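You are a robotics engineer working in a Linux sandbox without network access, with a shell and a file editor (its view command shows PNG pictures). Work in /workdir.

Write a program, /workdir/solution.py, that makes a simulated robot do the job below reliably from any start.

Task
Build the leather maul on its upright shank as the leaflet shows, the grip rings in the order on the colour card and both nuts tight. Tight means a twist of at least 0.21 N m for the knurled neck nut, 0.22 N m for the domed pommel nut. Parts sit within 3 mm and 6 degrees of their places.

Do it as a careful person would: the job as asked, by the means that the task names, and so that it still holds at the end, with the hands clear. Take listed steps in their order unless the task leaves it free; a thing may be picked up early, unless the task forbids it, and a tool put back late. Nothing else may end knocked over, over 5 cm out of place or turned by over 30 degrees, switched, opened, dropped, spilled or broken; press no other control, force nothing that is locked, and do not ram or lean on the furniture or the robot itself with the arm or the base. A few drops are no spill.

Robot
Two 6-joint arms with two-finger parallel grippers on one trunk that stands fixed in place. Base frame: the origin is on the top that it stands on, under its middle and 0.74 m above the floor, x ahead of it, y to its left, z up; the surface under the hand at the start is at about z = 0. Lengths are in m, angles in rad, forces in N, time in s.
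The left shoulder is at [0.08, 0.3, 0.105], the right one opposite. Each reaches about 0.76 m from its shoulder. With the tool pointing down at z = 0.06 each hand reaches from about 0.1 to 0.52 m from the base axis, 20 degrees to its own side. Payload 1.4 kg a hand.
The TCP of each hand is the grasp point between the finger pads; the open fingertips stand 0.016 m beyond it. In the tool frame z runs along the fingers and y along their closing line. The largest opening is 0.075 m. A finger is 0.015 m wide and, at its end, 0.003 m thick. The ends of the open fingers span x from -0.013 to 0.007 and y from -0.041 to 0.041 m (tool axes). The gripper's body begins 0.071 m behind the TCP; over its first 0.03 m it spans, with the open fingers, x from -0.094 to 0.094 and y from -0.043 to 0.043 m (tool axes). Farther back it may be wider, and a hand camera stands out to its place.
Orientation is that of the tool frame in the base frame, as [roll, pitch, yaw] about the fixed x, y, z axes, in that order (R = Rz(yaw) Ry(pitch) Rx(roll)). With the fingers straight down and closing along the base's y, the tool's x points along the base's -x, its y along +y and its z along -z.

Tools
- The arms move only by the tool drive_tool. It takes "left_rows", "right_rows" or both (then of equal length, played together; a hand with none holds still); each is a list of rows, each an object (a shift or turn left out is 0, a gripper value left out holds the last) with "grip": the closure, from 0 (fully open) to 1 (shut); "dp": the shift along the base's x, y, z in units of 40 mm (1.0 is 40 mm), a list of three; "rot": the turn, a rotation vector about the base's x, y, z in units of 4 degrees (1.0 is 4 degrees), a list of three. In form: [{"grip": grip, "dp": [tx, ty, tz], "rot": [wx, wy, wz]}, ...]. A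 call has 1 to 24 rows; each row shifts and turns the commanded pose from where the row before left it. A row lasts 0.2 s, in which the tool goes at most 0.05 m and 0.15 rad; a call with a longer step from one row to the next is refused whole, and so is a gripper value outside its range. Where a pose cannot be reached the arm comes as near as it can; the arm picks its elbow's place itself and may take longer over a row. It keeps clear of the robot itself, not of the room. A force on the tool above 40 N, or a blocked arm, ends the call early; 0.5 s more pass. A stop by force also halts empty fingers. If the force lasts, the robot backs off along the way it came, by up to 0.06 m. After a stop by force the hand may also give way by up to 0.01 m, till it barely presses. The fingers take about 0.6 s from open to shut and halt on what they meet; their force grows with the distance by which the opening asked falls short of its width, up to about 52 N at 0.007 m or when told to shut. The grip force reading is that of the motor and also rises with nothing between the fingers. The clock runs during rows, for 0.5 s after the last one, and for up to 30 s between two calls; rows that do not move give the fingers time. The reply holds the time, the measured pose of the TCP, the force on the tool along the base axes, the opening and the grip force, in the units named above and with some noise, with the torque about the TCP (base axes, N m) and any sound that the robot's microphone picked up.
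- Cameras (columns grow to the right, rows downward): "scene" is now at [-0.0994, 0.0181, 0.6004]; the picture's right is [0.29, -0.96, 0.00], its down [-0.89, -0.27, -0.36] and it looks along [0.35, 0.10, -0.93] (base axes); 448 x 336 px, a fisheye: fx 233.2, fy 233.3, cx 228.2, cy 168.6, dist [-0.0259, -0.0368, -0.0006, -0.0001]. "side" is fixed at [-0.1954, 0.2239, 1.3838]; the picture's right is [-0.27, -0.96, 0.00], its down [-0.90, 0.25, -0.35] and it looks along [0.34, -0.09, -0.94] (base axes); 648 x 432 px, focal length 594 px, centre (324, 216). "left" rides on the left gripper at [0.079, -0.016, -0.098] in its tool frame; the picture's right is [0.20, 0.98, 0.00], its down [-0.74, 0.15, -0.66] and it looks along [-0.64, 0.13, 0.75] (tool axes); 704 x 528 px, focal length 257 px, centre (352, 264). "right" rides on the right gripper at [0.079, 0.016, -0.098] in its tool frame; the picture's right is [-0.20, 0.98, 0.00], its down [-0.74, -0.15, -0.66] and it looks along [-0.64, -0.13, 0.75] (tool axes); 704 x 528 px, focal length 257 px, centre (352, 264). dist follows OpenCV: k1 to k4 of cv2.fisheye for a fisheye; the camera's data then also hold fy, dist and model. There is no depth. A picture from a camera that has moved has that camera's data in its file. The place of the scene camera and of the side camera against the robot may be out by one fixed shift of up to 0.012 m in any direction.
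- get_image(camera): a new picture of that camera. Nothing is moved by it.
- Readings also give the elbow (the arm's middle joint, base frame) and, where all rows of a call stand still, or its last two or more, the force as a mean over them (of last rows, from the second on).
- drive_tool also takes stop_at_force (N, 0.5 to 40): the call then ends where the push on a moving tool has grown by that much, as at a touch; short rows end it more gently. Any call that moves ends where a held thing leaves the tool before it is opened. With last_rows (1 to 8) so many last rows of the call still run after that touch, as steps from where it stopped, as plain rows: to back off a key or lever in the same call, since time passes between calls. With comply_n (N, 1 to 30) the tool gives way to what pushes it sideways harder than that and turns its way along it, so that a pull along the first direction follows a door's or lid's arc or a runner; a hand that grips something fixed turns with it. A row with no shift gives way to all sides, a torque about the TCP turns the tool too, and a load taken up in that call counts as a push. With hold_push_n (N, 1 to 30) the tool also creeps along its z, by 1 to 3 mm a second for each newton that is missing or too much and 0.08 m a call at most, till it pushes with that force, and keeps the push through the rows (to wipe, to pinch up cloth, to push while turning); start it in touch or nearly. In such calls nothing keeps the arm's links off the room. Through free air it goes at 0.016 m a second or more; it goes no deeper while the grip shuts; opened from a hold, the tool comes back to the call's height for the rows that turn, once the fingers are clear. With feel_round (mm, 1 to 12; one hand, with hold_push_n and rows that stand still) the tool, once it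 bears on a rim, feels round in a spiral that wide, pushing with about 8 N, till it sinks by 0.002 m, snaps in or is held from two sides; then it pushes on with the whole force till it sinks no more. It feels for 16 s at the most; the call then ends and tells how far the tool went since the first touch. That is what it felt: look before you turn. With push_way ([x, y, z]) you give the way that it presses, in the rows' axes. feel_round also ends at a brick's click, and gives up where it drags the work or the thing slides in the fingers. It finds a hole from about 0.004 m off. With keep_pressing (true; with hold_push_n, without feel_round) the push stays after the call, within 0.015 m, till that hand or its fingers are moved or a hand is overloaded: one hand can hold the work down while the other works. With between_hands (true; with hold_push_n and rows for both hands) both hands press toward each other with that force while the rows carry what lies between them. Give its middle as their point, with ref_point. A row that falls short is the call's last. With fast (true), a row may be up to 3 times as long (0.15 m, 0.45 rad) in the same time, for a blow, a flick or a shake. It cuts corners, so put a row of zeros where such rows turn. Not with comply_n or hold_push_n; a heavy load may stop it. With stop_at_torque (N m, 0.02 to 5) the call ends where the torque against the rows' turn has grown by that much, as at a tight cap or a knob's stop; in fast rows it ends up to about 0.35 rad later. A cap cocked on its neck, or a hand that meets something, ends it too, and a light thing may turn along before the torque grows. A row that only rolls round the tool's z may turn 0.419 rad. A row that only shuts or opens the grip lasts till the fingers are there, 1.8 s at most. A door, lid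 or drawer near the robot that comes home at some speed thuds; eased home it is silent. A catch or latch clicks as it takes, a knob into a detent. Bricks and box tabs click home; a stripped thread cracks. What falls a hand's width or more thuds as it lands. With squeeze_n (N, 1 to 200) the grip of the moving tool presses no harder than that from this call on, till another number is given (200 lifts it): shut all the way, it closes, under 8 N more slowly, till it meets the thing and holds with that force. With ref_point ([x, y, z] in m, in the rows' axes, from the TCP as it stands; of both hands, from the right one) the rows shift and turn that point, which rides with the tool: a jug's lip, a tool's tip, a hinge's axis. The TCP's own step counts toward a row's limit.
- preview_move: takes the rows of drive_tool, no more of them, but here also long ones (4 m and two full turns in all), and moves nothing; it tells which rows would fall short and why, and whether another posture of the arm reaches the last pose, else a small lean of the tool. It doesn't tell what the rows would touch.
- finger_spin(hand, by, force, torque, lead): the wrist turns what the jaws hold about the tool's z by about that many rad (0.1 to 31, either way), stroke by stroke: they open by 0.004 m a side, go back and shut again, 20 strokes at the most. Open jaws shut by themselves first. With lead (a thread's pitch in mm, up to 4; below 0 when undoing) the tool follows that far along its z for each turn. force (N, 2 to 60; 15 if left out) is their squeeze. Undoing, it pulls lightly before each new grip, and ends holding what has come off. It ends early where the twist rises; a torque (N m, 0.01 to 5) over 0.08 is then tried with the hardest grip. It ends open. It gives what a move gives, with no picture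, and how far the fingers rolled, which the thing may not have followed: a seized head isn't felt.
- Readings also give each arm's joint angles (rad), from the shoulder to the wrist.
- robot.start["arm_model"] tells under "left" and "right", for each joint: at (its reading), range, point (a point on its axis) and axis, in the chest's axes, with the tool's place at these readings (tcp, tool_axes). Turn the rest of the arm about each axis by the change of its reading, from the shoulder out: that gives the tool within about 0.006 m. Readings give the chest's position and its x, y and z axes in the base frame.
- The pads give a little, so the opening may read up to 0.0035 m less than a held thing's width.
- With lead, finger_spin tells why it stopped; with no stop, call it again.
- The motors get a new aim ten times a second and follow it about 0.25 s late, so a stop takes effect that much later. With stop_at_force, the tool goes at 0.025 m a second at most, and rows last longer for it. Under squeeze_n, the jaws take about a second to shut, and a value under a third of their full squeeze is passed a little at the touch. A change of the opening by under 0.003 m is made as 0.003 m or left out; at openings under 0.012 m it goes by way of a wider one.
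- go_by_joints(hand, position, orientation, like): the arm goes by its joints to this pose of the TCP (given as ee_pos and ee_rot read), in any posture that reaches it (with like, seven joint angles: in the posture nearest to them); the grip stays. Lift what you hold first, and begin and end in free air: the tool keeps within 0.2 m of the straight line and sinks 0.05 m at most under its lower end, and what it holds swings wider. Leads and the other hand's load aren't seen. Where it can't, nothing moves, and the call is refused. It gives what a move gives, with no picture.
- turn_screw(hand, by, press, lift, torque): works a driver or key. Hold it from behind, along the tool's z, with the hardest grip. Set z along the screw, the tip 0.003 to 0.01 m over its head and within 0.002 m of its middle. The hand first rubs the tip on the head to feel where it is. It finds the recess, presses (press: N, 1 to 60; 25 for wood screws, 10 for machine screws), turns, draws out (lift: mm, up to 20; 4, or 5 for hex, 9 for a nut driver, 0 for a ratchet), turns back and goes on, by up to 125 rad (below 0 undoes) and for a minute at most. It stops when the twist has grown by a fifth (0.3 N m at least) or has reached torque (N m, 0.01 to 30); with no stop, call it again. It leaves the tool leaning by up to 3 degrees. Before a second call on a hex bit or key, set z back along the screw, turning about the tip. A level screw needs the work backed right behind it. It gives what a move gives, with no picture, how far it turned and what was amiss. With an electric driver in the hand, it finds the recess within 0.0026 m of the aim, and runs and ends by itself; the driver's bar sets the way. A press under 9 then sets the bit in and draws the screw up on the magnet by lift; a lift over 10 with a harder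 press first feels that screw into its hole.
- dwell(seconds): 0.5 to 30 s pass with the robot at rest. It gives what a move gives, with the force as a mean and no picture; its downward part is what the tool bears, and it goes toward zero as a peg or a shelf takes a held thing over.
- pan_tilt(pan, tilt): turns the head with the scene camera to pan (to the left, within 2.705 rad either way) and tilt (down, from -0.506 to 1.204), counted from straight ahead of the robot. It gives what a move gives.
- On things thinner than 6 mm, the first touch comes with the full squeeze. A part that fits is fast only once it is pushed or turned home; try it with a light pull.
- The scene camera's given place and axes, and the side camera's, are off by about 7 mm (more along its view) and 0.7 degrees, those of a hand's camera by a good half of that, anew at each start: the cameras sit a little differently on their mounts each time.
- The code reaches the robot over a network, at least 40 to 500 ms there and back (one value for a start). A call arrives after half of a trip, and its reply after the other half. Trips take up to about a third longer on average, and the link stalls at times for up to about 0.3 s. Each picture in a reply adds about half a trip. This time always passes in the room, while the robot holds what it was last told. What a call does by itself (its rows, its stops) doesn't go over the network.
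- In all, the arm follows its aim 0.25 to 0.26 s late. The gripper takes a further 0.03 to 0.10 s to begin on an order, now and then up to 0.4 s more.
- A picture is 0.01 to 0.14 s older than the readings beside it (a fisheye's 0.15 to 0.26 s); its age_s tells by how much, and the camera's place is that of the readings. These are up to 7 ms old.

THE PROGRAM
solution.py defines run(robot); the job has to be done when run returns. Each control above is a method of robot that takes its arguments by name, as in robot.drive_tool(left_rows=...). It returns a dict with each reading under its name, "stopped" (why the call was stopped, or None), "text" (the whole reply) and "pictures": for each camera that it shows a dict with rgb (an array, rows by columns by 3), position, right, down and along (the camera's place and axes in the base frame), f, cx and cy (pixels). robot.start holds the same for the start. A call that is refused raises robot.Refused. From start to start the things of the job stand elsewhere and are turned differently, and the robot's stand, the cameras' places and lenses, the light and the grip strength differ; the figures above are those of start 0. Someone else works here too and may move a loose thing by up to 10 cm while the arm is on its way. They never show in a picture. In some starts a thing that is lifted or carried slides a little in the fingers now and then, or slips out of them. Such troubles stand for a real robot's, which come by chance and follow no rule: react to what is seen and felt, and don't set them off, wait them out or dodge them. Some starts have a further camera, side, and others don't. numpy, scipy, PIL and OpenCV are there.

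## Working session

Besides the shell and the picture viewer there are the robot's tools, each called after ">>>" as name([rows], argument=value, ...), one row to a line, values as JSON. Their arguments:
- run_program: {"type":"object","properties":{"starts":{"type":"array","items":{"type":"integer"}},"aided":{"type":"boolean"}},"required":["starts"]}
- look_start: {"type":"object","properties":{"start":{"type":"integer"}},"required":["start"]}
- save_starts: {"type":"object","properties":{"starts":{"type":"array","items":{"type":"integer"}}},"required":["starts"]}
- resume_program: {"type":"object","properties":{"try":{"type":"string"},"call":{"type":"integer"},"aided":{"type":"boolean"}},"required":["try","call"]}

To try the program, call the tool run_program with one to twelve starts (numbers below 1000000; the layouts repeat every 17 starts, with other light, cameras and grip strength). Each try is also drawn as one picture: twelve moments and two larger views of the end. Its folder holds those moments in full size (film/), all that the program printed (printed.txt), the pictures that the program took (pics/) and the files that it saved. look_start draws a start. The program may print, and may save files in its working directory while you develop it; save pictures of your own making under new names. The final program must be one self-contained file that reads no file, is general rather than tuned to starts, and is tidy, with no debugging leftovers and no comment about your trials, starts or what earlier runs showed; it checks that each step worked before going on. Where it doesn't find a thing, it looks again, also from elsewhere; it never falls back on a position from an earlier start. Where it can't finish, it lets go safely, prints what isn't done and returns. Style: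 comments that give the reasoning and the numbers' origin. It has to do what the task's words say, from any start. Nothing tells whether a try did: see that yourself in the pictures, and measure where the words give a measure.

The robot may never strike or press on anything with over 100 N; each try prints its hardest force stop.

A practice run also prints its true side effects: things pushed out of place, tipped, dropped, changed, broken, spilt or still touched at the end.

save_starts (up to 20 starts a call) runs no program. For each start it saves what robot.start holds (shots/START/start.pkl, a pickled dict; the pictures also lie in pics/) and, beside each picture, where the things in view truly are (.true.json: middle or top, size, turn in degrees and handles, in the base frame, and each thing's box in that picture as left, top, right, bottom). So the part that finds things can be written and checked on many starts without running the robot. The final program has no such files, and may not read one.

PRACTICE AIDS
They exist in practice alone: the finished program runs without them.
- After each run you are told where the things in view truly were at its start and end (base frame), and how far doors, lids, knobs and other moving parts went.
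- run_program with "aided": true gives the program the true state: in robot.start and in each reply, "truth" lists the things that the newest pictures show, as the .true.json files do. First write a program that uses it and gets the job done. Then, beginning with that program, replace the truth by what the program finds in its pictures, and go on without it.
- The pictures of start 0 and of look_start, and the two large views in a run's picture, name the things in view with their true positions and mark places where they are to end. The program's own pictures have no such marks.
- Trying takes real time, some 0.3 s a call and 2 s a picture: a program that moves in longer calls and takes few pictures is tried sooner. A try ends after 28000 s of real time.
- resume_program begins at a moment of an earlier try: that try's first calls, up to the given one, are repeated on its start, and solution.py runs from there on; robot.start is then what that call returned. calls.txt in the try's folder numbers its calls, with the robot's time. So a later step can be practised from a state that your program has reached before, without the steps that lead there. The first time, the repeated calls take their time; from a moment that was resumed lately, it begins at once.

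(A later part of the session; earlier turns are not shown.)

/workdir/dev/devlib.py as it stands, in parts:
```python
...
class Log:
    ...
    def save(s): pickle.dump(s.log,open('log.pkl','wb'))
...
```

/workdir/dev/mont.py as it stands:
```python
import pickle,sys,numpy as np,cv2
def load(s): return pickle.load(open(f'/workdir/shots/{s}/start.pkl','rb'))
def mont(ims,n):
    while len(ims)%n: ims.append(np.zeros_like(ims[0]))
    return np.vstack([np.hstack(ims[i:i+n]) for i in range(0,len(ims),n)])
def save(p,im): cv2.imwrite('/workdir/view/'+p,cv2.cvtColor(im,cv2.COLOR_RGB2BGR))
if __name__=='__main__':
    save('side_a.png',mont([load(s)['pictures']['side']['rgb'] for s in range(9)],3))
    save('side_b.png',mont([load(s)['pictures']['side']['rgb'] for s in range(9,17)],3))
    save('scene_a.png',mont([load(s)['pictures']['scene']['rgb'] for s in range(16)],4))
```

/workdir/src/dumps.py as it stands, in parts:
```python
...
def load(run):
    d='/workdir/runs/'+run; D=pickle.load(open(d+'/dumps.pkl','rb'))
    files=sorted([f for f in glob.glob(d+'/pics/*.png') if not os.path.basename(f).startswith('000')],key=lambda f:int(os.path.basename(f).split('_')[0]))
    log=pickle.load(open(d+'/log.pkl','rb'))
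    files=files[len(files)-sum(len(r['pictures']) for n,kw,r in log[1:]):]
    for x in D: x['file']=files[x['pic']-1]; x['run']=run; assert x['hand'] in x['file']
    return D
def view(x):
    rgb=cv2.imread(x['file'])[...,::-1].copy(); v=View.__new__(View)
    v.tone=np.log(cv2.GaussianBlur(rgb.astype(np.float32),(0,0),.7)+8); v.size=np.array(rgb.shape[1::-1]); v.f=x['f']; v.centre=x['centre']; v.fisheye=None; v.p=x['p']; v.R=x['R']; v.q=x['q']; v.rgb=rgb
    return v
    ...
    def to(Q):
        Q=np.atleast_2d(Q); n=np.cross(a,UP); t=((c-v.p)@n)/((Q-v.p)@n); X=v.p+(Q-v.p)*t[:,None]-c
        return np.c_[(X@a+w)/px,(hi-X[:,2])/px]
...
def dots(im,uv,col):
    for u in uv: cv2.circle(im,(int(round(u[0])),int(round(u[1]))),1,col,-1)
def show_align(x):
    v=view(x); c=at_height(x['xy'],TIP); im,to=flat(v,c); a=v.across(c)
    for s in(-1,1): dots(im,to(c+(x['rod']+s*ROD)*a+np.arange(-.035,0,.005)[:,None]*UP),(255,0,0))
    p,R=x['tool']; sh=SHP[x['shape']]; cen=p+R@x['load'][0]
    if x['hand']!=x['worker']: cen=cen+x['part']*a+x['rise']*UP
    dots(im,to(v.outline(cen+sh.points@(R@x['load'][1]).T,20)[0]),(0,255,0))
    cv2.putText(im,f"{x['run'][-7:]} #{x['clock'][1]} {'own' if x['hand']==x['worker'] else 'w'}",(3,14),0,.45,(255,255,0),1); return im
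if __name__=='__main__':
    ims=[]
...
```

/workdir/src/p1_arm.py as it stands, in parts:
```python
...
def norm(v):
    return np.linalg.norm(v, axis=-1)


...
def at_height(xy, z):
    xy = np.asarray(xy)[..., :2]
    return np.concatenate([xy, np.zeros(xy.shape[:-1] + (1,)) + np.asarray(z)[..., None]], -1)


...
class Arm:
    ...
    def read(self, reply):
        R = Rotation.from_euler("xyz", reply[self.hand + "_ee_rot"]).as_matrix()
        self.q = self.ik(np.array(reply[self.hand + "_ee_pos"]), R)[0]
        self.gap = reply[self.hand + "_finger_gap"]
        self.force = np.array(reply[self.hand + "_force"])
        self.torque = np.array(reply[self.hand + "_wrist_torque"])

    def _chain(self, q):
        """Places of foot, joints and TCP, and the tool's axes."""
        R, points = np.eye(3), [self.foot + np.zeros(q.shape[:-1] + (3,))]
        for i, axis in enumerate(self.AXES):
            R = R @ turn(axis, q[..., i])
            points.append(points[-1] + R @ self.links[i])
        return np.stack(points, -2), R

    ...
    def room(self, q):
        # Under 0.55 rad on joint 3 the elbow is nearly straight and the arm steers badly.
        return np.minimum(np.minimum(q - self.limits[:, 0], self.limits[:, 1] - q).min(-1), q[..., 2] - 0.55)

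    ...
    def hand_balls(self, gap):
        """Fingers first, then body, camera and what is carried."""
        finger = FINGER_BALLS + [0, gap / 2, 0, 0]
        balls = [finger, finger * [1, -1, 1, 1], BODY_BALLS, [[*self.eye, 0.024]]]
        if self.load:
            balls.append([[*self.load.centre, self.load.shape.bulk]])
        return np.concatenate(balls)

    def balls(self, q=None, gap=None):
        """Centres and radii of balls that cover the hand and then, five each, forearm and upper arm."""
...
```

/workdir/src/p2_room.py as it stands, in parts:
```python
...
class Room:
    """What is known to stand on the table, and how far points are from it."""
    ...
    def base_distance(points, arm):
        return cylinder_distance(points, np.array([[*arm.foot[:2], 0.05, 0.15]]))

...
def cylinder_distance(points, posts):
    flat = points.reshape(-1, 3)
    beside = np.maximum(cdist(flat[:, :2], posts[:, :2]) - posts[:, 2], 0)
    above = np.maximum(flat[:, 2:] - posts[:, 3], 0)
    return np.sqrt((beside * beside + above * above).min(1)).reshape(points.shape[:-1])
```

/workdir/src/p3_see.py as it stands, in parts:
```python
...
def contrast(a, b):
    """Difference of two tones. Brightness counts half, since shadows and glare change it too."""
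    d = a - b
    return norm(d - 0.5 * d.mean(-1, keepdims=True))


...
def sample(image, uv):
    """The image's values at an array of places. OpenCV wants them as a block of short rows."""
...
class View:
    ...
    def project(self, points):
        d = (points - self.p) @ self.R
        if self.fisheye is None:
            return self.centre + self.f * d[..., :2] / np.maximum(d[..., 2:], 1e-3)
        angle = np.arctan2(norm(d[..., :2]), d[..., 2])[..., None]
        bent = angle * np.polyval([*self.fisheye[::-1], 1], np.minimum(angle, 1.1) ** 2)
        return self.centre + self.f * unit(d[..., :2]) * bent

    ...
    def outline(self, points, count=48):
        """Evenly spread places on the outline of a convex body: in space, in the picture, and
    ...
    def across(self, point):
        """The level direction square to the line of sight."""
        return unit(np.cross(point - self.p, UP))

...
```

>>> run_program(starts=[3])

```text
start 3: the program ran to its end; ended at 558 s after 1107 calls; force stops 0; side effects: none; picture: runs/022_start3/film.png
truly, at the start (base frame, m): maul head middle [0.437, 0.109, 0.03], turned -86.0 degrees; wide brass washer middle [0.434, 0.273, 0.004], turned 121.0 degrees; leather grip ring middle [0.345, -0.192, 0.005], turned -80.0 degrees; leather grip ring middle [0.219, 0.285, 0.005], turned -69.0 degrees; leather grip ring middle [0.336, -0.126, 0.005], turned -22.0 degrees; leather grip ring middle [0.229, -0.048, 0.005], turned -139.0 degrees; leather grip ring middle [0.331, 0.337, 0.005], turned 38.0 degrees; leather grip ring middle [0.101, -0.133, 0.005], turned -145.0 degrees; leather grip ring middle [0.496, 0.04, 0.005], turned 71.0 degrees; leather grip ring middle [0.418, -0.286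, 0.005], turned -34.0 degrees; leather grip ring middle [0.196, 0.063, 0.005], turned 82.0 degrees; small brass washer middle [0.241, 0.007, 0.004], turned 3.0 degrees; knurled neck nut middle [0.164, -0.143, 0.007], turned -163.0 degrees; domed pommel nut middle [0.439, -0.199, 0.011], turned 19.0 degrees; leaflet middle [0.599, -0.24, 0.133], turned -90.0 degrees; colour card middle [0.603, 0.175, 0.068], turned -85.0 degrees
truly, at the end (base frame, m): maul head middle [0.437, 0.109, 0.03], turned -86.0 degrees; wide brass washer middle [0.434, 0.273, 0.004], turned 121.0 degrees; leather grip ring middle [0.345, -0.192, 0.005], turned -80.0 degrees; leather grip ring middle [0.219, 0.285, 0.005], turned -69.0 degrees; leather grip ring middle [0.336, -0.126, 0.005], turned -22.0 degrees; leather grip ring middle [0.229, -0.048, 0.005], turned -139.0 degrees; leather grip ring middle [0.331, 0.337, 0.005], turned 38.0 degrees; leather grip ring middle [0.101, -0.133, 0.005], turned -145.0 degrees; leather grip ring middle [0.496, 0.04, 0.005], turned 71.0 degrees; leather grip ring middle [0.418, -0.286, 0.005], turned -34.0 degrees; leather grip ring middle [0.196, 0.063, 0.005], turned 82.0 degrees; small brass washer middle [0.241, 0.007, 0.004], turned 3.0 degrees; knurled neck nut middle [0.164, -0.143, 0.007], turned -163.0 degrees; domed pommel nut middle [0.439, -0.199, 0.011], turned 19.0 degrees; maul shank middle [0.33, 0.01, 0.11], turned -90.0 degrees; colour card middle [0.603, 0.175, 0.068], turned -85.0 degrees
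{'stopped': None, 'left hand would fall short': 'row 4 (row 4: the arm would meet the other arm; short by 0.028 m and 0.105 rad; no clear posture reaches the last pose from here; it does with the tool turned by [-0.419, -0.209, 0.244] rad about the base axes)', 'pictures': {}}
{'stopped': None, 'left hand would fall short': "row 4 (row 4: the arm would meet the robot's body; short by 0.043 m and 0.07 rad; no clear posture reaches the last pose from here; it does with the tool turned by [0.122, 0.436, -0.262] rad about the base axes)", 'pictures': {}}
{'stopped': None, 'left hand would fall short': "row 4 (row 4: the arm would meet the robot's body; short by 0.012 m and 0.07 rad; no clear posture reaches the last pose from here; it does with the tool turned by [-0.035, 0.244, 0.087] rad about the base axes)", 'pictures': {}}
1100 174.193505525589
```

```bash
cd /workdir/src; export OMP_NUM_THREADS=1; cat > t15.py <<'E'
import pickle,re,collections
from p7_job import *
from scipy.optimize import minimize
np.set_printoptions(precision=3,suppress=True,linewidth=190)
out=pickle.load(open('/workdir/runs/022_start3/probe.pkl','rb'))
log=pickle.load(open('/workdir/runs/020_start3/log.pkl','rb')); room=Room(log[0][2]); arm=room.arms[0]; arm.errors=arm.errors*0
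lab=[]
for q,t in out:
    m=re.findall(r'row (\d): ([^;]*); short by ([\d.]+)',t)
    lab.append('ok' if not m else m[0][1][-10:])
print(collections.Counter(lab)); lab=np.array(lab)
keep=(lab=='ok')|(lab=="bot's body"); Q=np.array([q for q,t in out])[keep]; y=lab[keep]!='ok'
c,ra=arm.balls(Q,.075); names=np.array(['f0','f1','f2','f3','f4']*2+['b0','b1','b2','b3','b4','b5','cam']+['fore%d'%i for i in range(5)])
c,ra=c[:,:22],ra[:22]
def dist(x):
    posts=np.array([[x[0],s*x[1],x[2],x[3]] for s in(1,-1)])
    d=cylinder_distance(c[:,:17],posts)-ra[:17]-x[4]-np.r_[[0]*15,x[5],x[6]]
    m=cylinder_distance(c,np.array([[x[7],0,x[8],.25],[x[9],0,x[8],.7]]))-ra-x[4]
    return d,m
def loss(x):
    d,m=dist(x); d=np.minimum(d.min(1),m.min(1)); return np.logaddexp(0,np.where(y,d,-d)/.003).sum()
x=minimize(loss,[.06,.3,.05,.15,.02,0,0,-.02,.05,-.07],method='Powell').x; print(x,loss(x))
d,m=dist(x); D=np.minimum(d.min(1),m.min(1)); print('miss',((D>0)&y).sum(),'false',((D<0)&~y).sum(),len(y),y.sum())
p,R=arm.fk(Q)
for i in np.argsort(-np.where(y,D,-D))[:16]:
    k=d[i].argmin(); print(y[i],f'{d[i].min():.3f} {m[i].min():.3f}',names[k],c[i,k],names[m[i].argmin()],c[i,m[i].argmin()],p[i],round(np.arccos(-R[i,2,2])/DEG))
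E
python3 t15.py
```

```text
Counter({'ok': 790, "bot's body": 298, ' other arm': 12})
[ 0.042  0.301  0.069  0.08   0.022  0.019 -0.01   2.568  0.044 -0.051] 521.5743695186
miss 71 false 76 1088 298
False -0.036 0.053 f3 [-0.003  0.242  0.073] f4 [-0.043  0.143  0.083] [-0.015  0.192  0.015] 17
False -0.031 0.166 f0 [0.102 0.275 0.005] cam [0.082 0.22  0.139] [0.103 0.236 0.015] 29
True 0.029 0.033 cam [0.061 0.197 0.133] b5 [0.091 0.061 0.162] [0.081 0.156 0.015] 19
True 0.122 0.029 cam [0.162 0.115 0.121] b3 [ 0.072 -0.     0.099] [0.136 0.051 0.015] 6
False -0.027 0.045 f3 [-0.002  0.231  0.07 ] f4 [0.    0.125 0.087] [-0.005  0.177  0.015] 28
False -0.023 0.190 f1 [0.119 0.281 0.018] b5 [0.194 0.192 0.147] [0.156 0.302 0.015] 27
False -0.023 0.163 f0 [0.114 0.276 0.005] f3 [0.12  0.18  0.064] [0.104 0.238 0.015] 25
True 0.023 0.022 f0 [0.073 0.182 0.06 ] b5 [0.062 0.089 0.224] [0.035 0.17  0.07 ] 14
True 0.120 0.022 f3 [0.141 0.094 0.065] cam [0.061 0.012 0.043] [0.179 0.049 0.015] 38
False -0.022 0.140 f1 [-0.003  0.368  0.078] fore4 [0.097 0.202 0.305] [0.013 0.407 0.071] 17
False 0.078 -0.022 f0 [ 0.118 -0.21   0.177] fore2 [ 0.037 -0.016  0.363] [ 0.123 -0.169  0.181] 50
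True 0.098 0.020 cam [0.137 0.133 0.128] b5 [0.091 0.005 0.172] [0.127 0.076 0.015] 12
True 0.020 0.281 cam [0.083 0.375 0.134] fore4 [0.095 0.364 0.34 ] [0.098 0.416 0.015] 20
False -0.020 0.150 f3 [0.13  0.283 0.062] cam [0.117 0.171 0.031] [0.19  0.273 0.015] 44
False -0.019 0.159 f2 [-0.019  0.358  0.094] fore4 [0.111 0.216 0.308] [-0.008  0.402  0.063] 17
True 0.105 0.019 b2 [ 0.077 -0.082  0.105] b3 [ 0.053 -0.045  0.105] [ 0.125 -0.024  0.015] 2
```

```bash
cd /workdir/src; export OMP_NUM_THREADS=1; cat > t16.py <<'E'
exec(open('t15.py').read().split('c,ra=arm.balls')[0])
from scipy.optimize import least_squares
p,R=arm.fk(Q); sk=arm._chain(Q)[0]
def seg(P,a,b):
    t=np.clip((P-a)@(b-a)/((b-a)@(b-a)),0,1); return norm(P-a-t[...,None]*(b-a))
K=5
def dist(x):
    H=x[:4*K].reshape(K,4); b=x[4*K:]
    c=p[:,None]+H[:,:3]@np.swapaxes(R,1,2)
    ds=[seg(c,np.array([b[0],s*b[1],b[2]]),np.array([b[3],s*b[1],b[4]]))-.06 for s in(1,-1)]
    ds.append(seg(c,np.array([b[5],0,b[6]]),np.array([b[7],0,.6]))-b[8])
    return (np.array(ds)-H[:,3]).transpose(1,0,2)
def res(x,w):
    D=-np.logaddexp.reduce(-dist(x).reshape(len(y),-1)/(w/2),1)*(w/2); return np.r_[np.sqrt(np.logaddexp(0,np.where(y,D,-D)/w)),(x-x0)/.1]
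x0=np.r_[0,0,0,.03, -.02,0,-.05,.04, -.044,0,-.1,.05, -.044,0,-.17,.06, .079,-.016,-.098,.03, .06,.3,.03,.08,.105, 0,0,-.07,.05]; x=x0
for w in(.006,.003,.0015): x=least_squares(res,x,args=(w,),max_nfev=60).x
print(x[:4*K].reshape(K,4),x[4*K:]); d=dist(x); D=d.min((1,2)); print('miss',((D>0)&y).sum(),'false',((D<0)&~y).sum(),np.sort(np.where(y,D,-D))[-12:])
print(collections.Counter(np.unravel_index(k,(3,K)) for k in d.reshape(len(y),-1).argmin(1)[y]))
E
python3 t16.py
```

```text
Counter({'ok': 790, "bot's body": 298, ' other arm': 12})
[[ 0.039 -0.024 -0.004  0.037]
 [-0.032  0.04  -0.04   0.078]
 [-0.024 -0.022 -0.025  0.071]
 [-0.047 -0.026 -0.11   0.104]
 [ 0.098 -0.026 -0.097  0.036]] [ 0.041  0.301 -0.003  0.043  0.041 -0.003  0.012 -0.257  0.017]
miss 54 false 53 [0.016 0.016 0.016 0.017 0.017 0.018 0.018 0.02  0.021 0.022 0.023 0.025]
Counter({(np.int64(0), np.int64(1)): 84, (np.int64(0), np.int64(4)): 59, (np.int64(0), np.int64(0)): 53, (np.int64(0), np.int64(3)): 28, (np.int64(0), np.int64(2)): 19, (np.int64(1), np.int64(1)): 15, (np.int64(1), np.int64(2)): 14, (np.int64(1), np.int64(3)): 11, (np.int64(2), np.int64(3)): 7, (np.int64(2), np.int64(2)): 4, (np.int64(1), np.int64(4)): 2, (np.int64(2), np.int64(1)): 1, (np.int64(2), np.int64(4)): 1})
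```

```bash
cd /workdir/src; export OMP_NUM_THREADS=1; cat > t17.py <<'E'
exec(open('t15.py').read().split('def dist')[0])
from scipy.optimize import least_squares
p,R=arm.fk(Q)
def seg(P,a,b):
    a,b=np.array(a),np.array(b); t=np.clip((P-a)@(b-a)/((b-a)@(b-a)),0,1); return norm(P-a-t[...,None]*(b-a))
H=arm.hand_balls(.075); idx=[0,1,2,3,4,0,1,2,3,4,5,5,6,6,7,8,9]
def dist(x):
    cc=c[:,:17]*1; cc[...,1]=abs(cc[...,1]); r=ra[:17]+x[:10][idx]
    b=x[10:]
    ds=[seg(cc,[.06+b[0],.3,0],[.06+b[0],.3,b[1]])-b[2], seg(cc,[.06+b[0],.3-b[3],b[4]],[.06+b[0],.3+b[3],b[4]])-b[5], seg(cc,[b[6],0,0],[b[7],0,.6])-b[8]]
    return (np.array(ds)-r).transpose(1,0,2)
def res(x,w):
    D=-np.logaddexp.reduce(-dist(x).reshape(len(y),-1)/(w/2),1)*(w/2); return np.r_[np.sqrt(np.logaddexp(0,np.where(y,D,-D)/w)),(x-x0)/.05]
x0=np.r_[np.zeros(10),0,.08,.06,.08,0,.04,0,-.07,.06]; x=x0
for w in(.006,.003,.0015): x=least_squares(res,x,args=(w,),max_nfev=60).x
print(x[:10],x[10:]); d=dist(x); D=d.min((1,2)); print('miss',((D>0)&y).sum(),'false',((D<0)&~y).sum(),np.sort(np.where(y,D,-D))[-12:])
print(collections.Counter((int(k//17),idx[k%17]) for k in d.reshape(len(y),-1).argmin(1)[y]))
d=np.min([(room.base_distance(c[:,:17],a)-ra[:17]).min(1) for a in room.arms],0); m=(cylinder_distance(c,room.posts())-ra).min(1)
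for nm,v,o in(('base',d,m),('mast',m,d)):
    print(nm,[(round(t,2),int((k:=(v>t)&(v<t+.01)&(o>v)).sum()),int((k&y).sum())) for t in np.arange(-.01,.08,.01)])
E
python3 t17.py
```

```text
Counter({'ok': 790, "bot's body": 298, ' other arm': 12})
[-0.    -0.006  0.     0.001 -0.005 -0.001  0.013 -0.     0.013 -0.005] [-0.002  0.106  0.06   0.069  0.03   0.047 -0.012 -0.186  0.063]
miss 44 false 39 [0.009 0.009 0.01  0.01  0.013 0.013 0.013 0.014 0.017 0.018 0.018 0.02 ]
Counter({(1, 2): 77, (1, 0): 54, (0, 9): 40, (1, 9): 34, (0, 3): 29, (1, 3): 25, (2, 6): 10, (0, 0): 8, (0, 8): 4, (0, 6): 4, (0, 2): 3, (1, 4): 2, (2, 3): 2, (2, 8): 2, (2, 0): 1, (0, 5): 1, (2, 9): 1, (1, 1): 1})
base [(np.float64(-0.01), 94, 86), (np.float64(0.0), 93, 61), (np.float64(0.01), 93, 38), (np.float64(0.02), 76, 22), (np.float64(0.03), 76, 18), (np.float64(0.04), 98, 10), (np.float64(0.05), 58, 1), (np.float64(0.06), 63, 0), (np.float64(0.07), 41, 0)]
mast [(np.float64(-0.01), 54, 20), (np.float64(0.0), 65, 15), (np.float64(0.01), 42, 7), (np.float64(0.02), 67, 15), (np.float64(0.03), 54, 4), (np.float64(0.04), 32, 1), (np.float64(0.05), 32, 0), (np.float64(0.06), 26, 0), (np.float64(0.07), 24, 0)]
```

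```bash
cd /workdir; grep -v 'assign\|checkpoint' runs/021_start0/notes.txt | cut -c1-150 | awk -F'[][#]' '$3>=250 && $3<=288'; grep -h 'stroke' runs/021_start19/notes.txt | grep -v check| tail -4 | cut -c1-150;  grep -h 'stroke' runs/021_start21/notes.txt | grep -v check| tail -4| cut -c1-150; python3 - <<'E'
import pickle
log=pickle.load(open('/workdir/runs/021_start0/log.pkl','rb'))
for i in range(258,266):
    n,kw,r=log[i]; print(i,n,len(kw['left_rows']),{k:v for k,v in kw.items() if 'rows' not in k},r['left_ee_pos'],r['left_ee_rot'],r['left_finger_gap'],r['left_gripper_force'],r['left_force'],[(t['centre'],t['yaw']) for t in r['truth'] if 'neck' in t['name']])
E
```

```text
[576s #252] stroke 31.5 [-0.13  0.05  0.04] [-1.  -0.3 -0.2] [ 0.49 -0.72 -0.61] None
[576s #252]    TRUE nut [(0.097, -74.0, 0), (0.11, -91.0, 0)]
[592s #258] stroke 31.9 [-0.08  0.05  0.07] [-1.3  0.1  0.4] [ 0.7  -0.45 -0.9 ] None
[592s #258]    TRUE nut [(0.096, 176.0, 0), (0.11, -91.0, 0)]
[605s #263]    ! drive_tool stopped in row 15 (left hand): the held thing left the tool; the commanded pose is now the measured one
[605s #263] stroke 44.1 [-0.07 -0.02  0.08] [-1.8  0.4 -0.3] [ 1.34 -0.02 -0.36] stopped in row 15 (left hand): the held thing left the tool; the comm
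[605s #263]    TRUE nut [(0.096, 168.0, 0), (0.11, -91.0, 0)]
[618s #268] stroke 31.5 [-0.05  0.1   0.01] [-0.3 -0.5 -0.4] [-1.63 -1.46  0.98] None
[618s #268]    TRUE nut [(0.096, 59.0, 1), (0.11, -91.0, 1)]
[631s #274]    ! drive_tool stopped in row 12 (left hand): the torque grew by the amount asked; the commanded pose is now the measured one
[631s #274] stroke 31.5 [-0.04 -0.11 -0.05] [ 1.1  0.1 -0.8] [ 0.48 -1.01  0.47] stopped in row 12 (left hand): the torque grew by the amount asked; t
[631s #274]    TRUE nut [(0.095, -22.0, 0), (0.11, -90.0, 0)]
[641s #279]    ! drive_tool stopped in row 3 (left hand): the torque grew by the amount asked; the commanded pose is now the measured one
[641s #279] stroke 31.5 [-0.07 -0.02 -0.22] [1.3 1.2 0.9] [2.32 0.23 2.78] stopped in row 3 (left hand): the torque grew by the amount asked; the comm
[641s #279]    TRUE nut [(0.095, -28.0, 0), (0.11, -88.0, 0)]
[648s #284]    ! drive_tool stopped in row 3 (left hand): the torque grew by the amount asked; the commanded pose is now the measured one
[648s #284] stroke 31.5 [-0.04 -0.01 -0.3 ] [ 0.5  1.1 -0.2] [ 1.08 -0.27  1.15] stopped in row 3 (left hand): the torque grew by the amount asked; th
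[648s #284]    TRUE nut [(0.095, -29.0, 0), (0.11, -88.0, 0)]
[653s #288] seated -12.0 0.874
[653s #288] plan 3 ring [ 0.01 -0.14] 0.927 right
[479s #291] stroke 31.7 [-0.06 -0.04  0.05] [ 0.6 -0.5 -0.4] [ 0.87 -1.79  0.94] None
[487s #296] stroke 31.9 [ 0.02 -0.06 -0.08] [ 0.2  1.6 -0.1] [ 0.58 -1.57  0.25] stopped in row 3 (left hand): the torque grew by the amount asked; th
[493s #301] stroke 31.7 [ 0.    0.02 -0.18] [ 0.3  1.1 -1.3] [ 2.05 -2.04  0.89] stopped in row 3 (left hand): the torque grew by the amount asked; th
[499s #306] stroke 31.4 [-0.12 -0.03 -0.13] [-0.2  1.1 -0.1] [ 1.43 -2.48 -0.65] stopped in row 3 (left hand): the torque grew by the amount asked; th
[491s #241] stroke 31.7 [-0.02 -0.02  0.01] [ 0.  -0.5 -0.1] [ 0.53  0.56 -0.37] None
[501s #246] stroke 31.5 [ 0.   -0.04 -0.07] [ 0.6 -1.2  0.3] [1.14 0.91 0.43] stopped in row 14 (left hand): the torque grew by the amount asked; the 
[509s #251] stroke 31.7 [-0.06 -0.04 -0.23] [-0.1  1.8  0.3] [ 1.66 -0.72  0.23] stopped in row 3 (left hand): the torque grew by the amount asked; th
[514s #256] stroke 31.7 [-0.09 -0.03 -0.19] [-1.8  1.   1.2] [ 1.67 -0.06  0.05] stopped in row 3 (left hand): the torque grew by the amount asked; th
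258 drive_tool 16 {'stop_at_torque': 0.3} [0.2793, 0.0606, 0.1059] [3.091, 0.955, 1.318] 0.0319 51.9 [-1.3, 0.1, 0.4] [([0.28, 0.06, 0.096], 176.0)]
259 drive_tool 1 {} [0.2787, 0.0606, 0.1065] [3.093, 0.955, 1.316] 0.0528 0.1 [0.0, -0.1, 0.2] [([0.28, 0.06, 0.096], 176.0)]
260 drive_tool 16 {} [0.2684, 0.0507, 0.1137] [-3.007, 0.975, -2.903] 0.0528 0.0 [0.3, 1.5, 0.1] [([0.28, 0.06, 0.096], 176.0)]
261 drive_tool 2 {} [0.2682, 0.0491, 0.1132] [-3.002, 0.978, -2.892] 0.0528 0.0 [0.5, 0.5, -0.3] [([0.28, 0.06, 0.096], 176.0)]
262 drive_tool 1 {'squeeze_n': 200} [0.268, 0.0486, 0.1135] [-2.997, 0.977, -2.887] 0.0441 52.4 [0.8, 0.8, 1.0] [([0.28, 0.06, 0.096], 176.0)]
263 drive_tool 16 {'stop_at_torque': 0.3} [0.2799, 0.0609, 0.1071] [3.086, 0.962, 1.367] 0.0319 51.6 [-1.8, 0.4, -0.3] [([0.28, 0.06, 0.096], 168.0)]
264 drive_tool 1 {} [0.2796, 0.0607, 0.107] [3.088, 0.96, 1.366] 0.0528 0.0 [-0.4, -0.1, -0.3] [([0.28, 0.06, 0.096], 168.0)]
265 drive_tool 16 {} [0.2685, 0.0504, 0.1132] [-3.0, 0.977, -2.892] 0.0528 0.1 [-0.1, 0.3, -0.9] [([0.28, 0.06, 0.096], 168.0)]
```

```bash
cd /workdir/src; export OMP_NUM_THREADS=1; cat > t18.py <<'E'
from dumps import *
def rod2(self, xy, lowest, reach, lam=1.0):
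    pixel=0.0004; heights=np.arange(TIP-0.002,lowest,-pixel); offsets=np.arange(-reach-0.008,reach+0.008,pixel)
    points=at_height(xy,0)+heights[:,None,None]*UP+offsets[:,None]*self.across(at_height(xy,TIP))
    strip=cv2.blur(sample(self.tone,self.project(points)),(1,9))
    half=max(round(norm(points[0,0]-self.p)/self.f[0]/pixel),1)
    gx,gz=(contrast(np.roll(strip,half,k),np.roll(strip,-half,k)) for k in (1,0))
    edge=np.sqrt(np.maximum(gx-lam*gz,0))[half:-half].mean(0)
    ridge=np.maximum(edge-0.7*cv2.GaussianBlur(edge[None],(0,0),0.002/pixel)[0],0.005)
    w=round(0.0038/pixel); ok=abs(offsets)<reach
    score=np.sqrt(np.roll(ridge,w)*np.roll(ridge,-w))[ok]; offsets=offsets[ok]; k=score.argmax()
    return offsets[k],score[k],score[abs(offsets-offsets[k])>.002].max()
if __name__=='__main__':
  ims=[]
  for run in sys.argv[1:]:
    for x in load(run):
        if x['kind']!='align': continue
        v=view(x); r,s,s2=rod2(v,x['xy'],max(x['built']+.003,TIP-.045),.012)
        if s>.012 and (abs(r-x['rod'])>.001 or s2>.7*s):
            old=x['rod']; x['rod']=r; im=show_align(x)[100:,40:240].copy(); cv2.putText(im,f"{run[-2:]}#{x['clock'][1]} {s:.2f} {s2/s:.2f} {(old-r)*1e3:.1f}",(3,214),0,.45,(0,0,255),1); ims.append(im)
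  print(len(ims)); ims=ims[::len(ims)//32+1]; save('a.png',mont(ims,8))
E
python3 t18.py 020_start3 021_start0 021_start19 021_start21
```

```text
47
```

View /workdir/view/a.png

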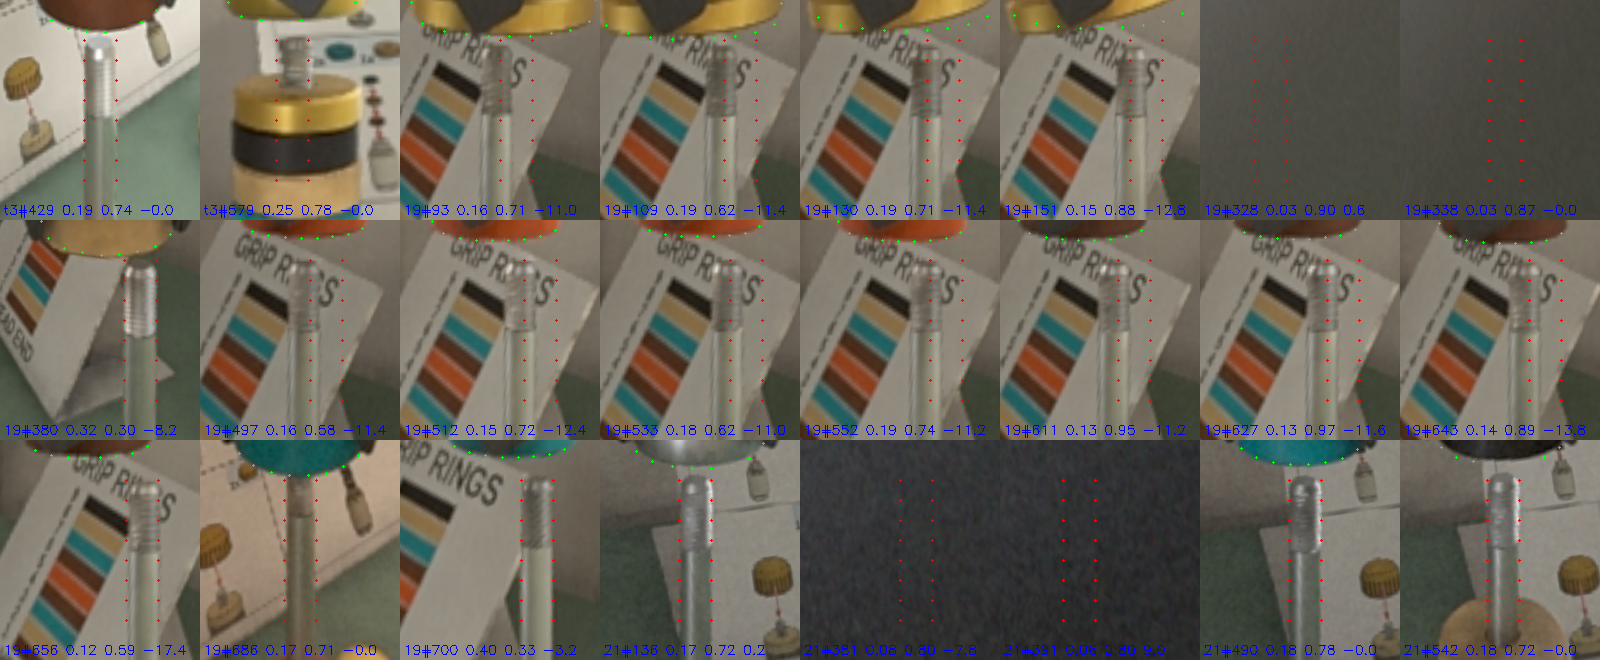

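```bash
cd /workdir/src; export OMP_NUM_THREADS=1; cat > t18.py <<'E'
from dumps import *
def rod2(self, xy, lowest, reach, lam=1.0,dbg=None):
    pixel=0.0004; heights=np.arange(TIP+0.008,min(lowest,TIP-.024),-pixel); offsets=np.arange(-reach-0.012,reach+0.012,pixel)
    points=at_height(xy,0)+heights[:,None,None]*UP+offsets[:,None]*self.across(at_height(xy,TIP))
    raw=sample(self.tone,self.project(points))
    half=max(round(norm(points[0,0]-self.p)/self.f[0]/pixel),1)
    def grad(strip,k): return contrast(np.roll(strip,half,k),np.roll(strip,-half,k))
    strip=cv2.blur(raw,(1,11)); gx,gz=grad(strip,1),grad(strip,0)
    rows=(heights<TIP-.002)&(heights>lowest+.001)
    edge=np.exp(np.log(np.maximum(gx-lam*gz,0)[rows]+.01).mean(0))
    w=round(0.0038/pixel)
    sides=np.sqrt(np.roll(edge,w)*np.roll(edge,-w))
    # nothing upright beside it
    beside=(np.roll(edge,w+7)+np.roll(edge,-w-7))/2
    flat=cv2.blur(raw,(15,1)); e=np.sqrt(grad(flat,0)); e=e-.5*(np.roll(e,21,1)+np.roll(e,-21,1))*.7
    cross=np.maximum(e[abs(heights-TIP+.0155)<.003].max(0),.03) if lowest<TIP-.02 else np.ones(len(offsets))
    ok=abs(offsets)<reach
    score=(sides*np.sqrt(cross))[ok]; o=offsets[ok]; k=score.argmax()
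    if dbg is not None: dbg.update(edge=edge,cross=cross,offsets=offsets,sides=sides)
    return o[k],sides[ok][k],score[abs(o-o[k])>.002].max()/score[k]
if __name__=='__main__':
  ims=[]; n=0
  for run in sys.argv[1:]:
    for x in load(run):
        if x['kind']!='align': continue
        v=view(x); d={}; r,s,s2=rod2(v,x['xy'],max(x['built']+.003,TIP-.055),.012,dbg=d); n+=1
        if s>.014 and (abs(r-x['rod'])>.001 or s2>.7):
            old=x['rod']; x['rod']=r; im=show_align(x)[100:,40:240].copy(); cv2.putText(im,f"{run[-2:]}#{x['clock'][1]} {s:.2f} {s2:.2f} {(old-r)*1e3:.1f}",(3,14),0,.45,(0,0,255),1); ims.append(im)
            for key,col,k in(('edge',(255,255,0),300),('cross',(0,255,255),100)): cv2.polylines(im,[np.c_[d['offsets']/.00025+100,218-k*d[key]].astype(np.int32)],False,col)
  print(len(ims),n); ims=ims[::len(ims)//24+1]; save('a.png',mont(ims,8))
E
python3 t18.py 020_start3 021_start0 021_start19 021_start21
```

```text
42 160
```

View /workdir/view/a.png

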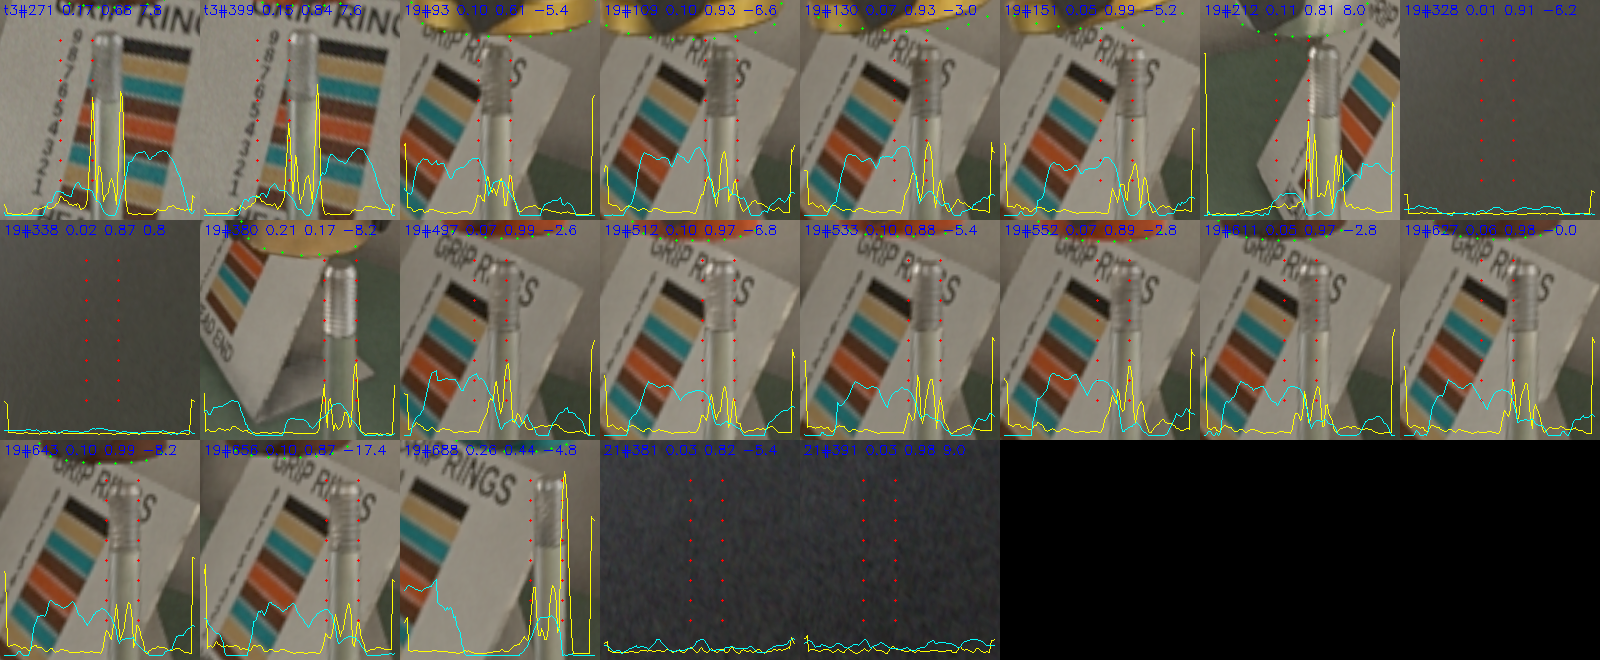

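```bash
cd /workdir/src; export OMP_NUM_THREADS=1; cat > t18.py <<'E'
from dumps import *
def rod2(self, xy, lowest, reach, dbg=None):
    pixel = 0.0002
    heights, offsets = np.arange(TIP - 0.002, lowest, -2 * pixel), np.arange(-0.025, 0.025, pixel)
    points = at_height(xy, 0) + heights[:, None, None] * UP + offsets[:, None] * self.across(at_height(xy, TIP))
    half = norm(points[0, 0] - self.p) / self.f[0]
    def slope(way):
        return contrast(*(cv2.blur(sample(self.tone, self.project(points + k * half * way)), (1, 11)) for k in (-1, 1)))
    upright = np.maximum(slope(self.across(at_height(xy, TIP))) - slope(UP), 0)
    edge = np.exp(np.log(upright + 0.01).mean(0))
    w = round(0.0037 / pixel)
    sides = np.sqrt(np.roll(edge, w) * np.roll(edge, -w))
    within = np.convolve(edge, np.ones(2 * w + 9), "same") / (2 * w + 9)
    ok=abs(offsets)<reach
    score=(sides*within**2)[ok]; o=offsets[ok]; k=score.argmax()
    if dbg is not None: dbg.update(edge=edge,offsets=offsets,sides=sides)
    return o[k],sides[ok][k],score[abs(o-o[k])>.0015].max()/score[k]
if __name__=='__main__':
  ims=[]; n=0; S=[]
  for run in sys.argv[1:]:
    for x in load(run):
        if x['kind']!='align': continue
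        v=view(x); d={}; r,s,s2=rod2(v,x['xy'],max(x['built']+.002,TIP-.055),.014,dbg=d); n+=1; S.append((s,s2))
        if s>.014 and (abs(r-x['rod'])>.0007 or s2>.6):
            old=x['rod']; x['rod']=r; im=show_align(x)[100:,40:240].copy(); cv2.putText(im,f"{run[-2:]}#{x['clock'][1]} {s:.2f} {s2:.2f} {(old-r)*1e3:.1f}",(3,14),0,.45,(0,0,255),1); ims.append(im)
            cv2.polylines(im,[np.c_[d['offsets']/.00025+100,218-300*d['edge']].astype(np.int32)],False,(255,255,0))
  print(len(ims),n,np.percentile(S,[0,5,10,25,50,75,90,100],axis=0).T); ims=ims[::len(ims)//24+1]; save('a.png',mont(ims,8))
E
python3 t18.py 020_start3 021_start0 021_start19 021_start21
```

```text
50 160 [[0.01 0.02 0.1  0.12 0.17 0.34 0.43 0.61]
 [0.1  0.13 0.17 0.2  0.29 0.58 0.89 1.  ]]
```

View /workdir/view/a.png

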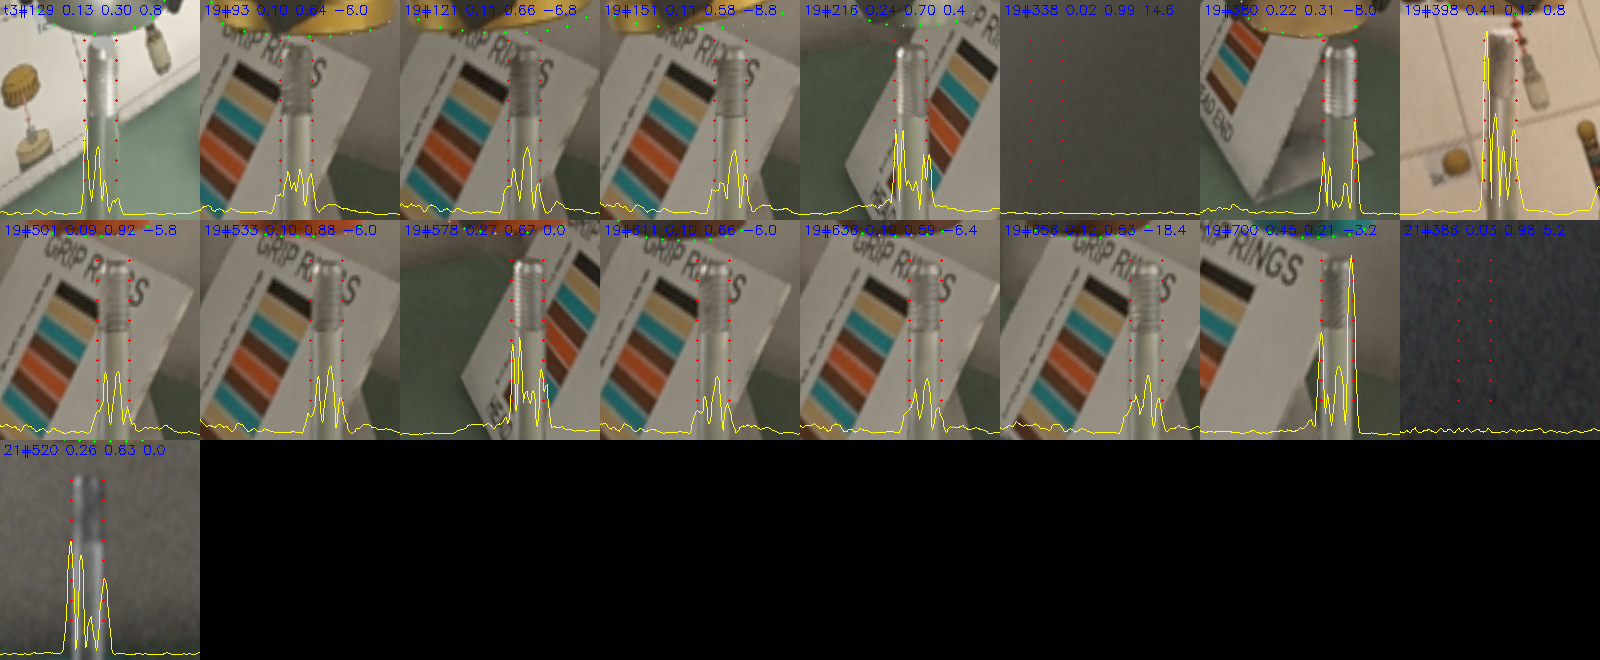

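```bash
cd /workdir/src; export OMP_NUM_THREADS=1; cat > t19.py <<'E'
from dumps import *
ims=[]
for run in sys.argv[1:]:
    for x in load(run):
        if x['kind']!='seat': continue
        v=view(x); i=x['index']; c=at_height(x['xy'],SEATS[i]); im,to=flat(v,c,w=.04,lo=-.04,hi=.075,px=.0005)
        dots(im,to(v.outline(c+ORDER[i].points+UP*ORDER[i].middle,24)[0]),(255,0,0))
        cv2.putText(im,f"{run[-2:]} i{i} {x['shift'][1]*1e3:.0f}",(3,14),0,.45,(255,255,0),1); ims.append(im)
print(len(ims)); save('a.png',mont(ims[:40],10))
E
python3 t19.py 020_start3 021_start0 021_start21
```

```text
40
```

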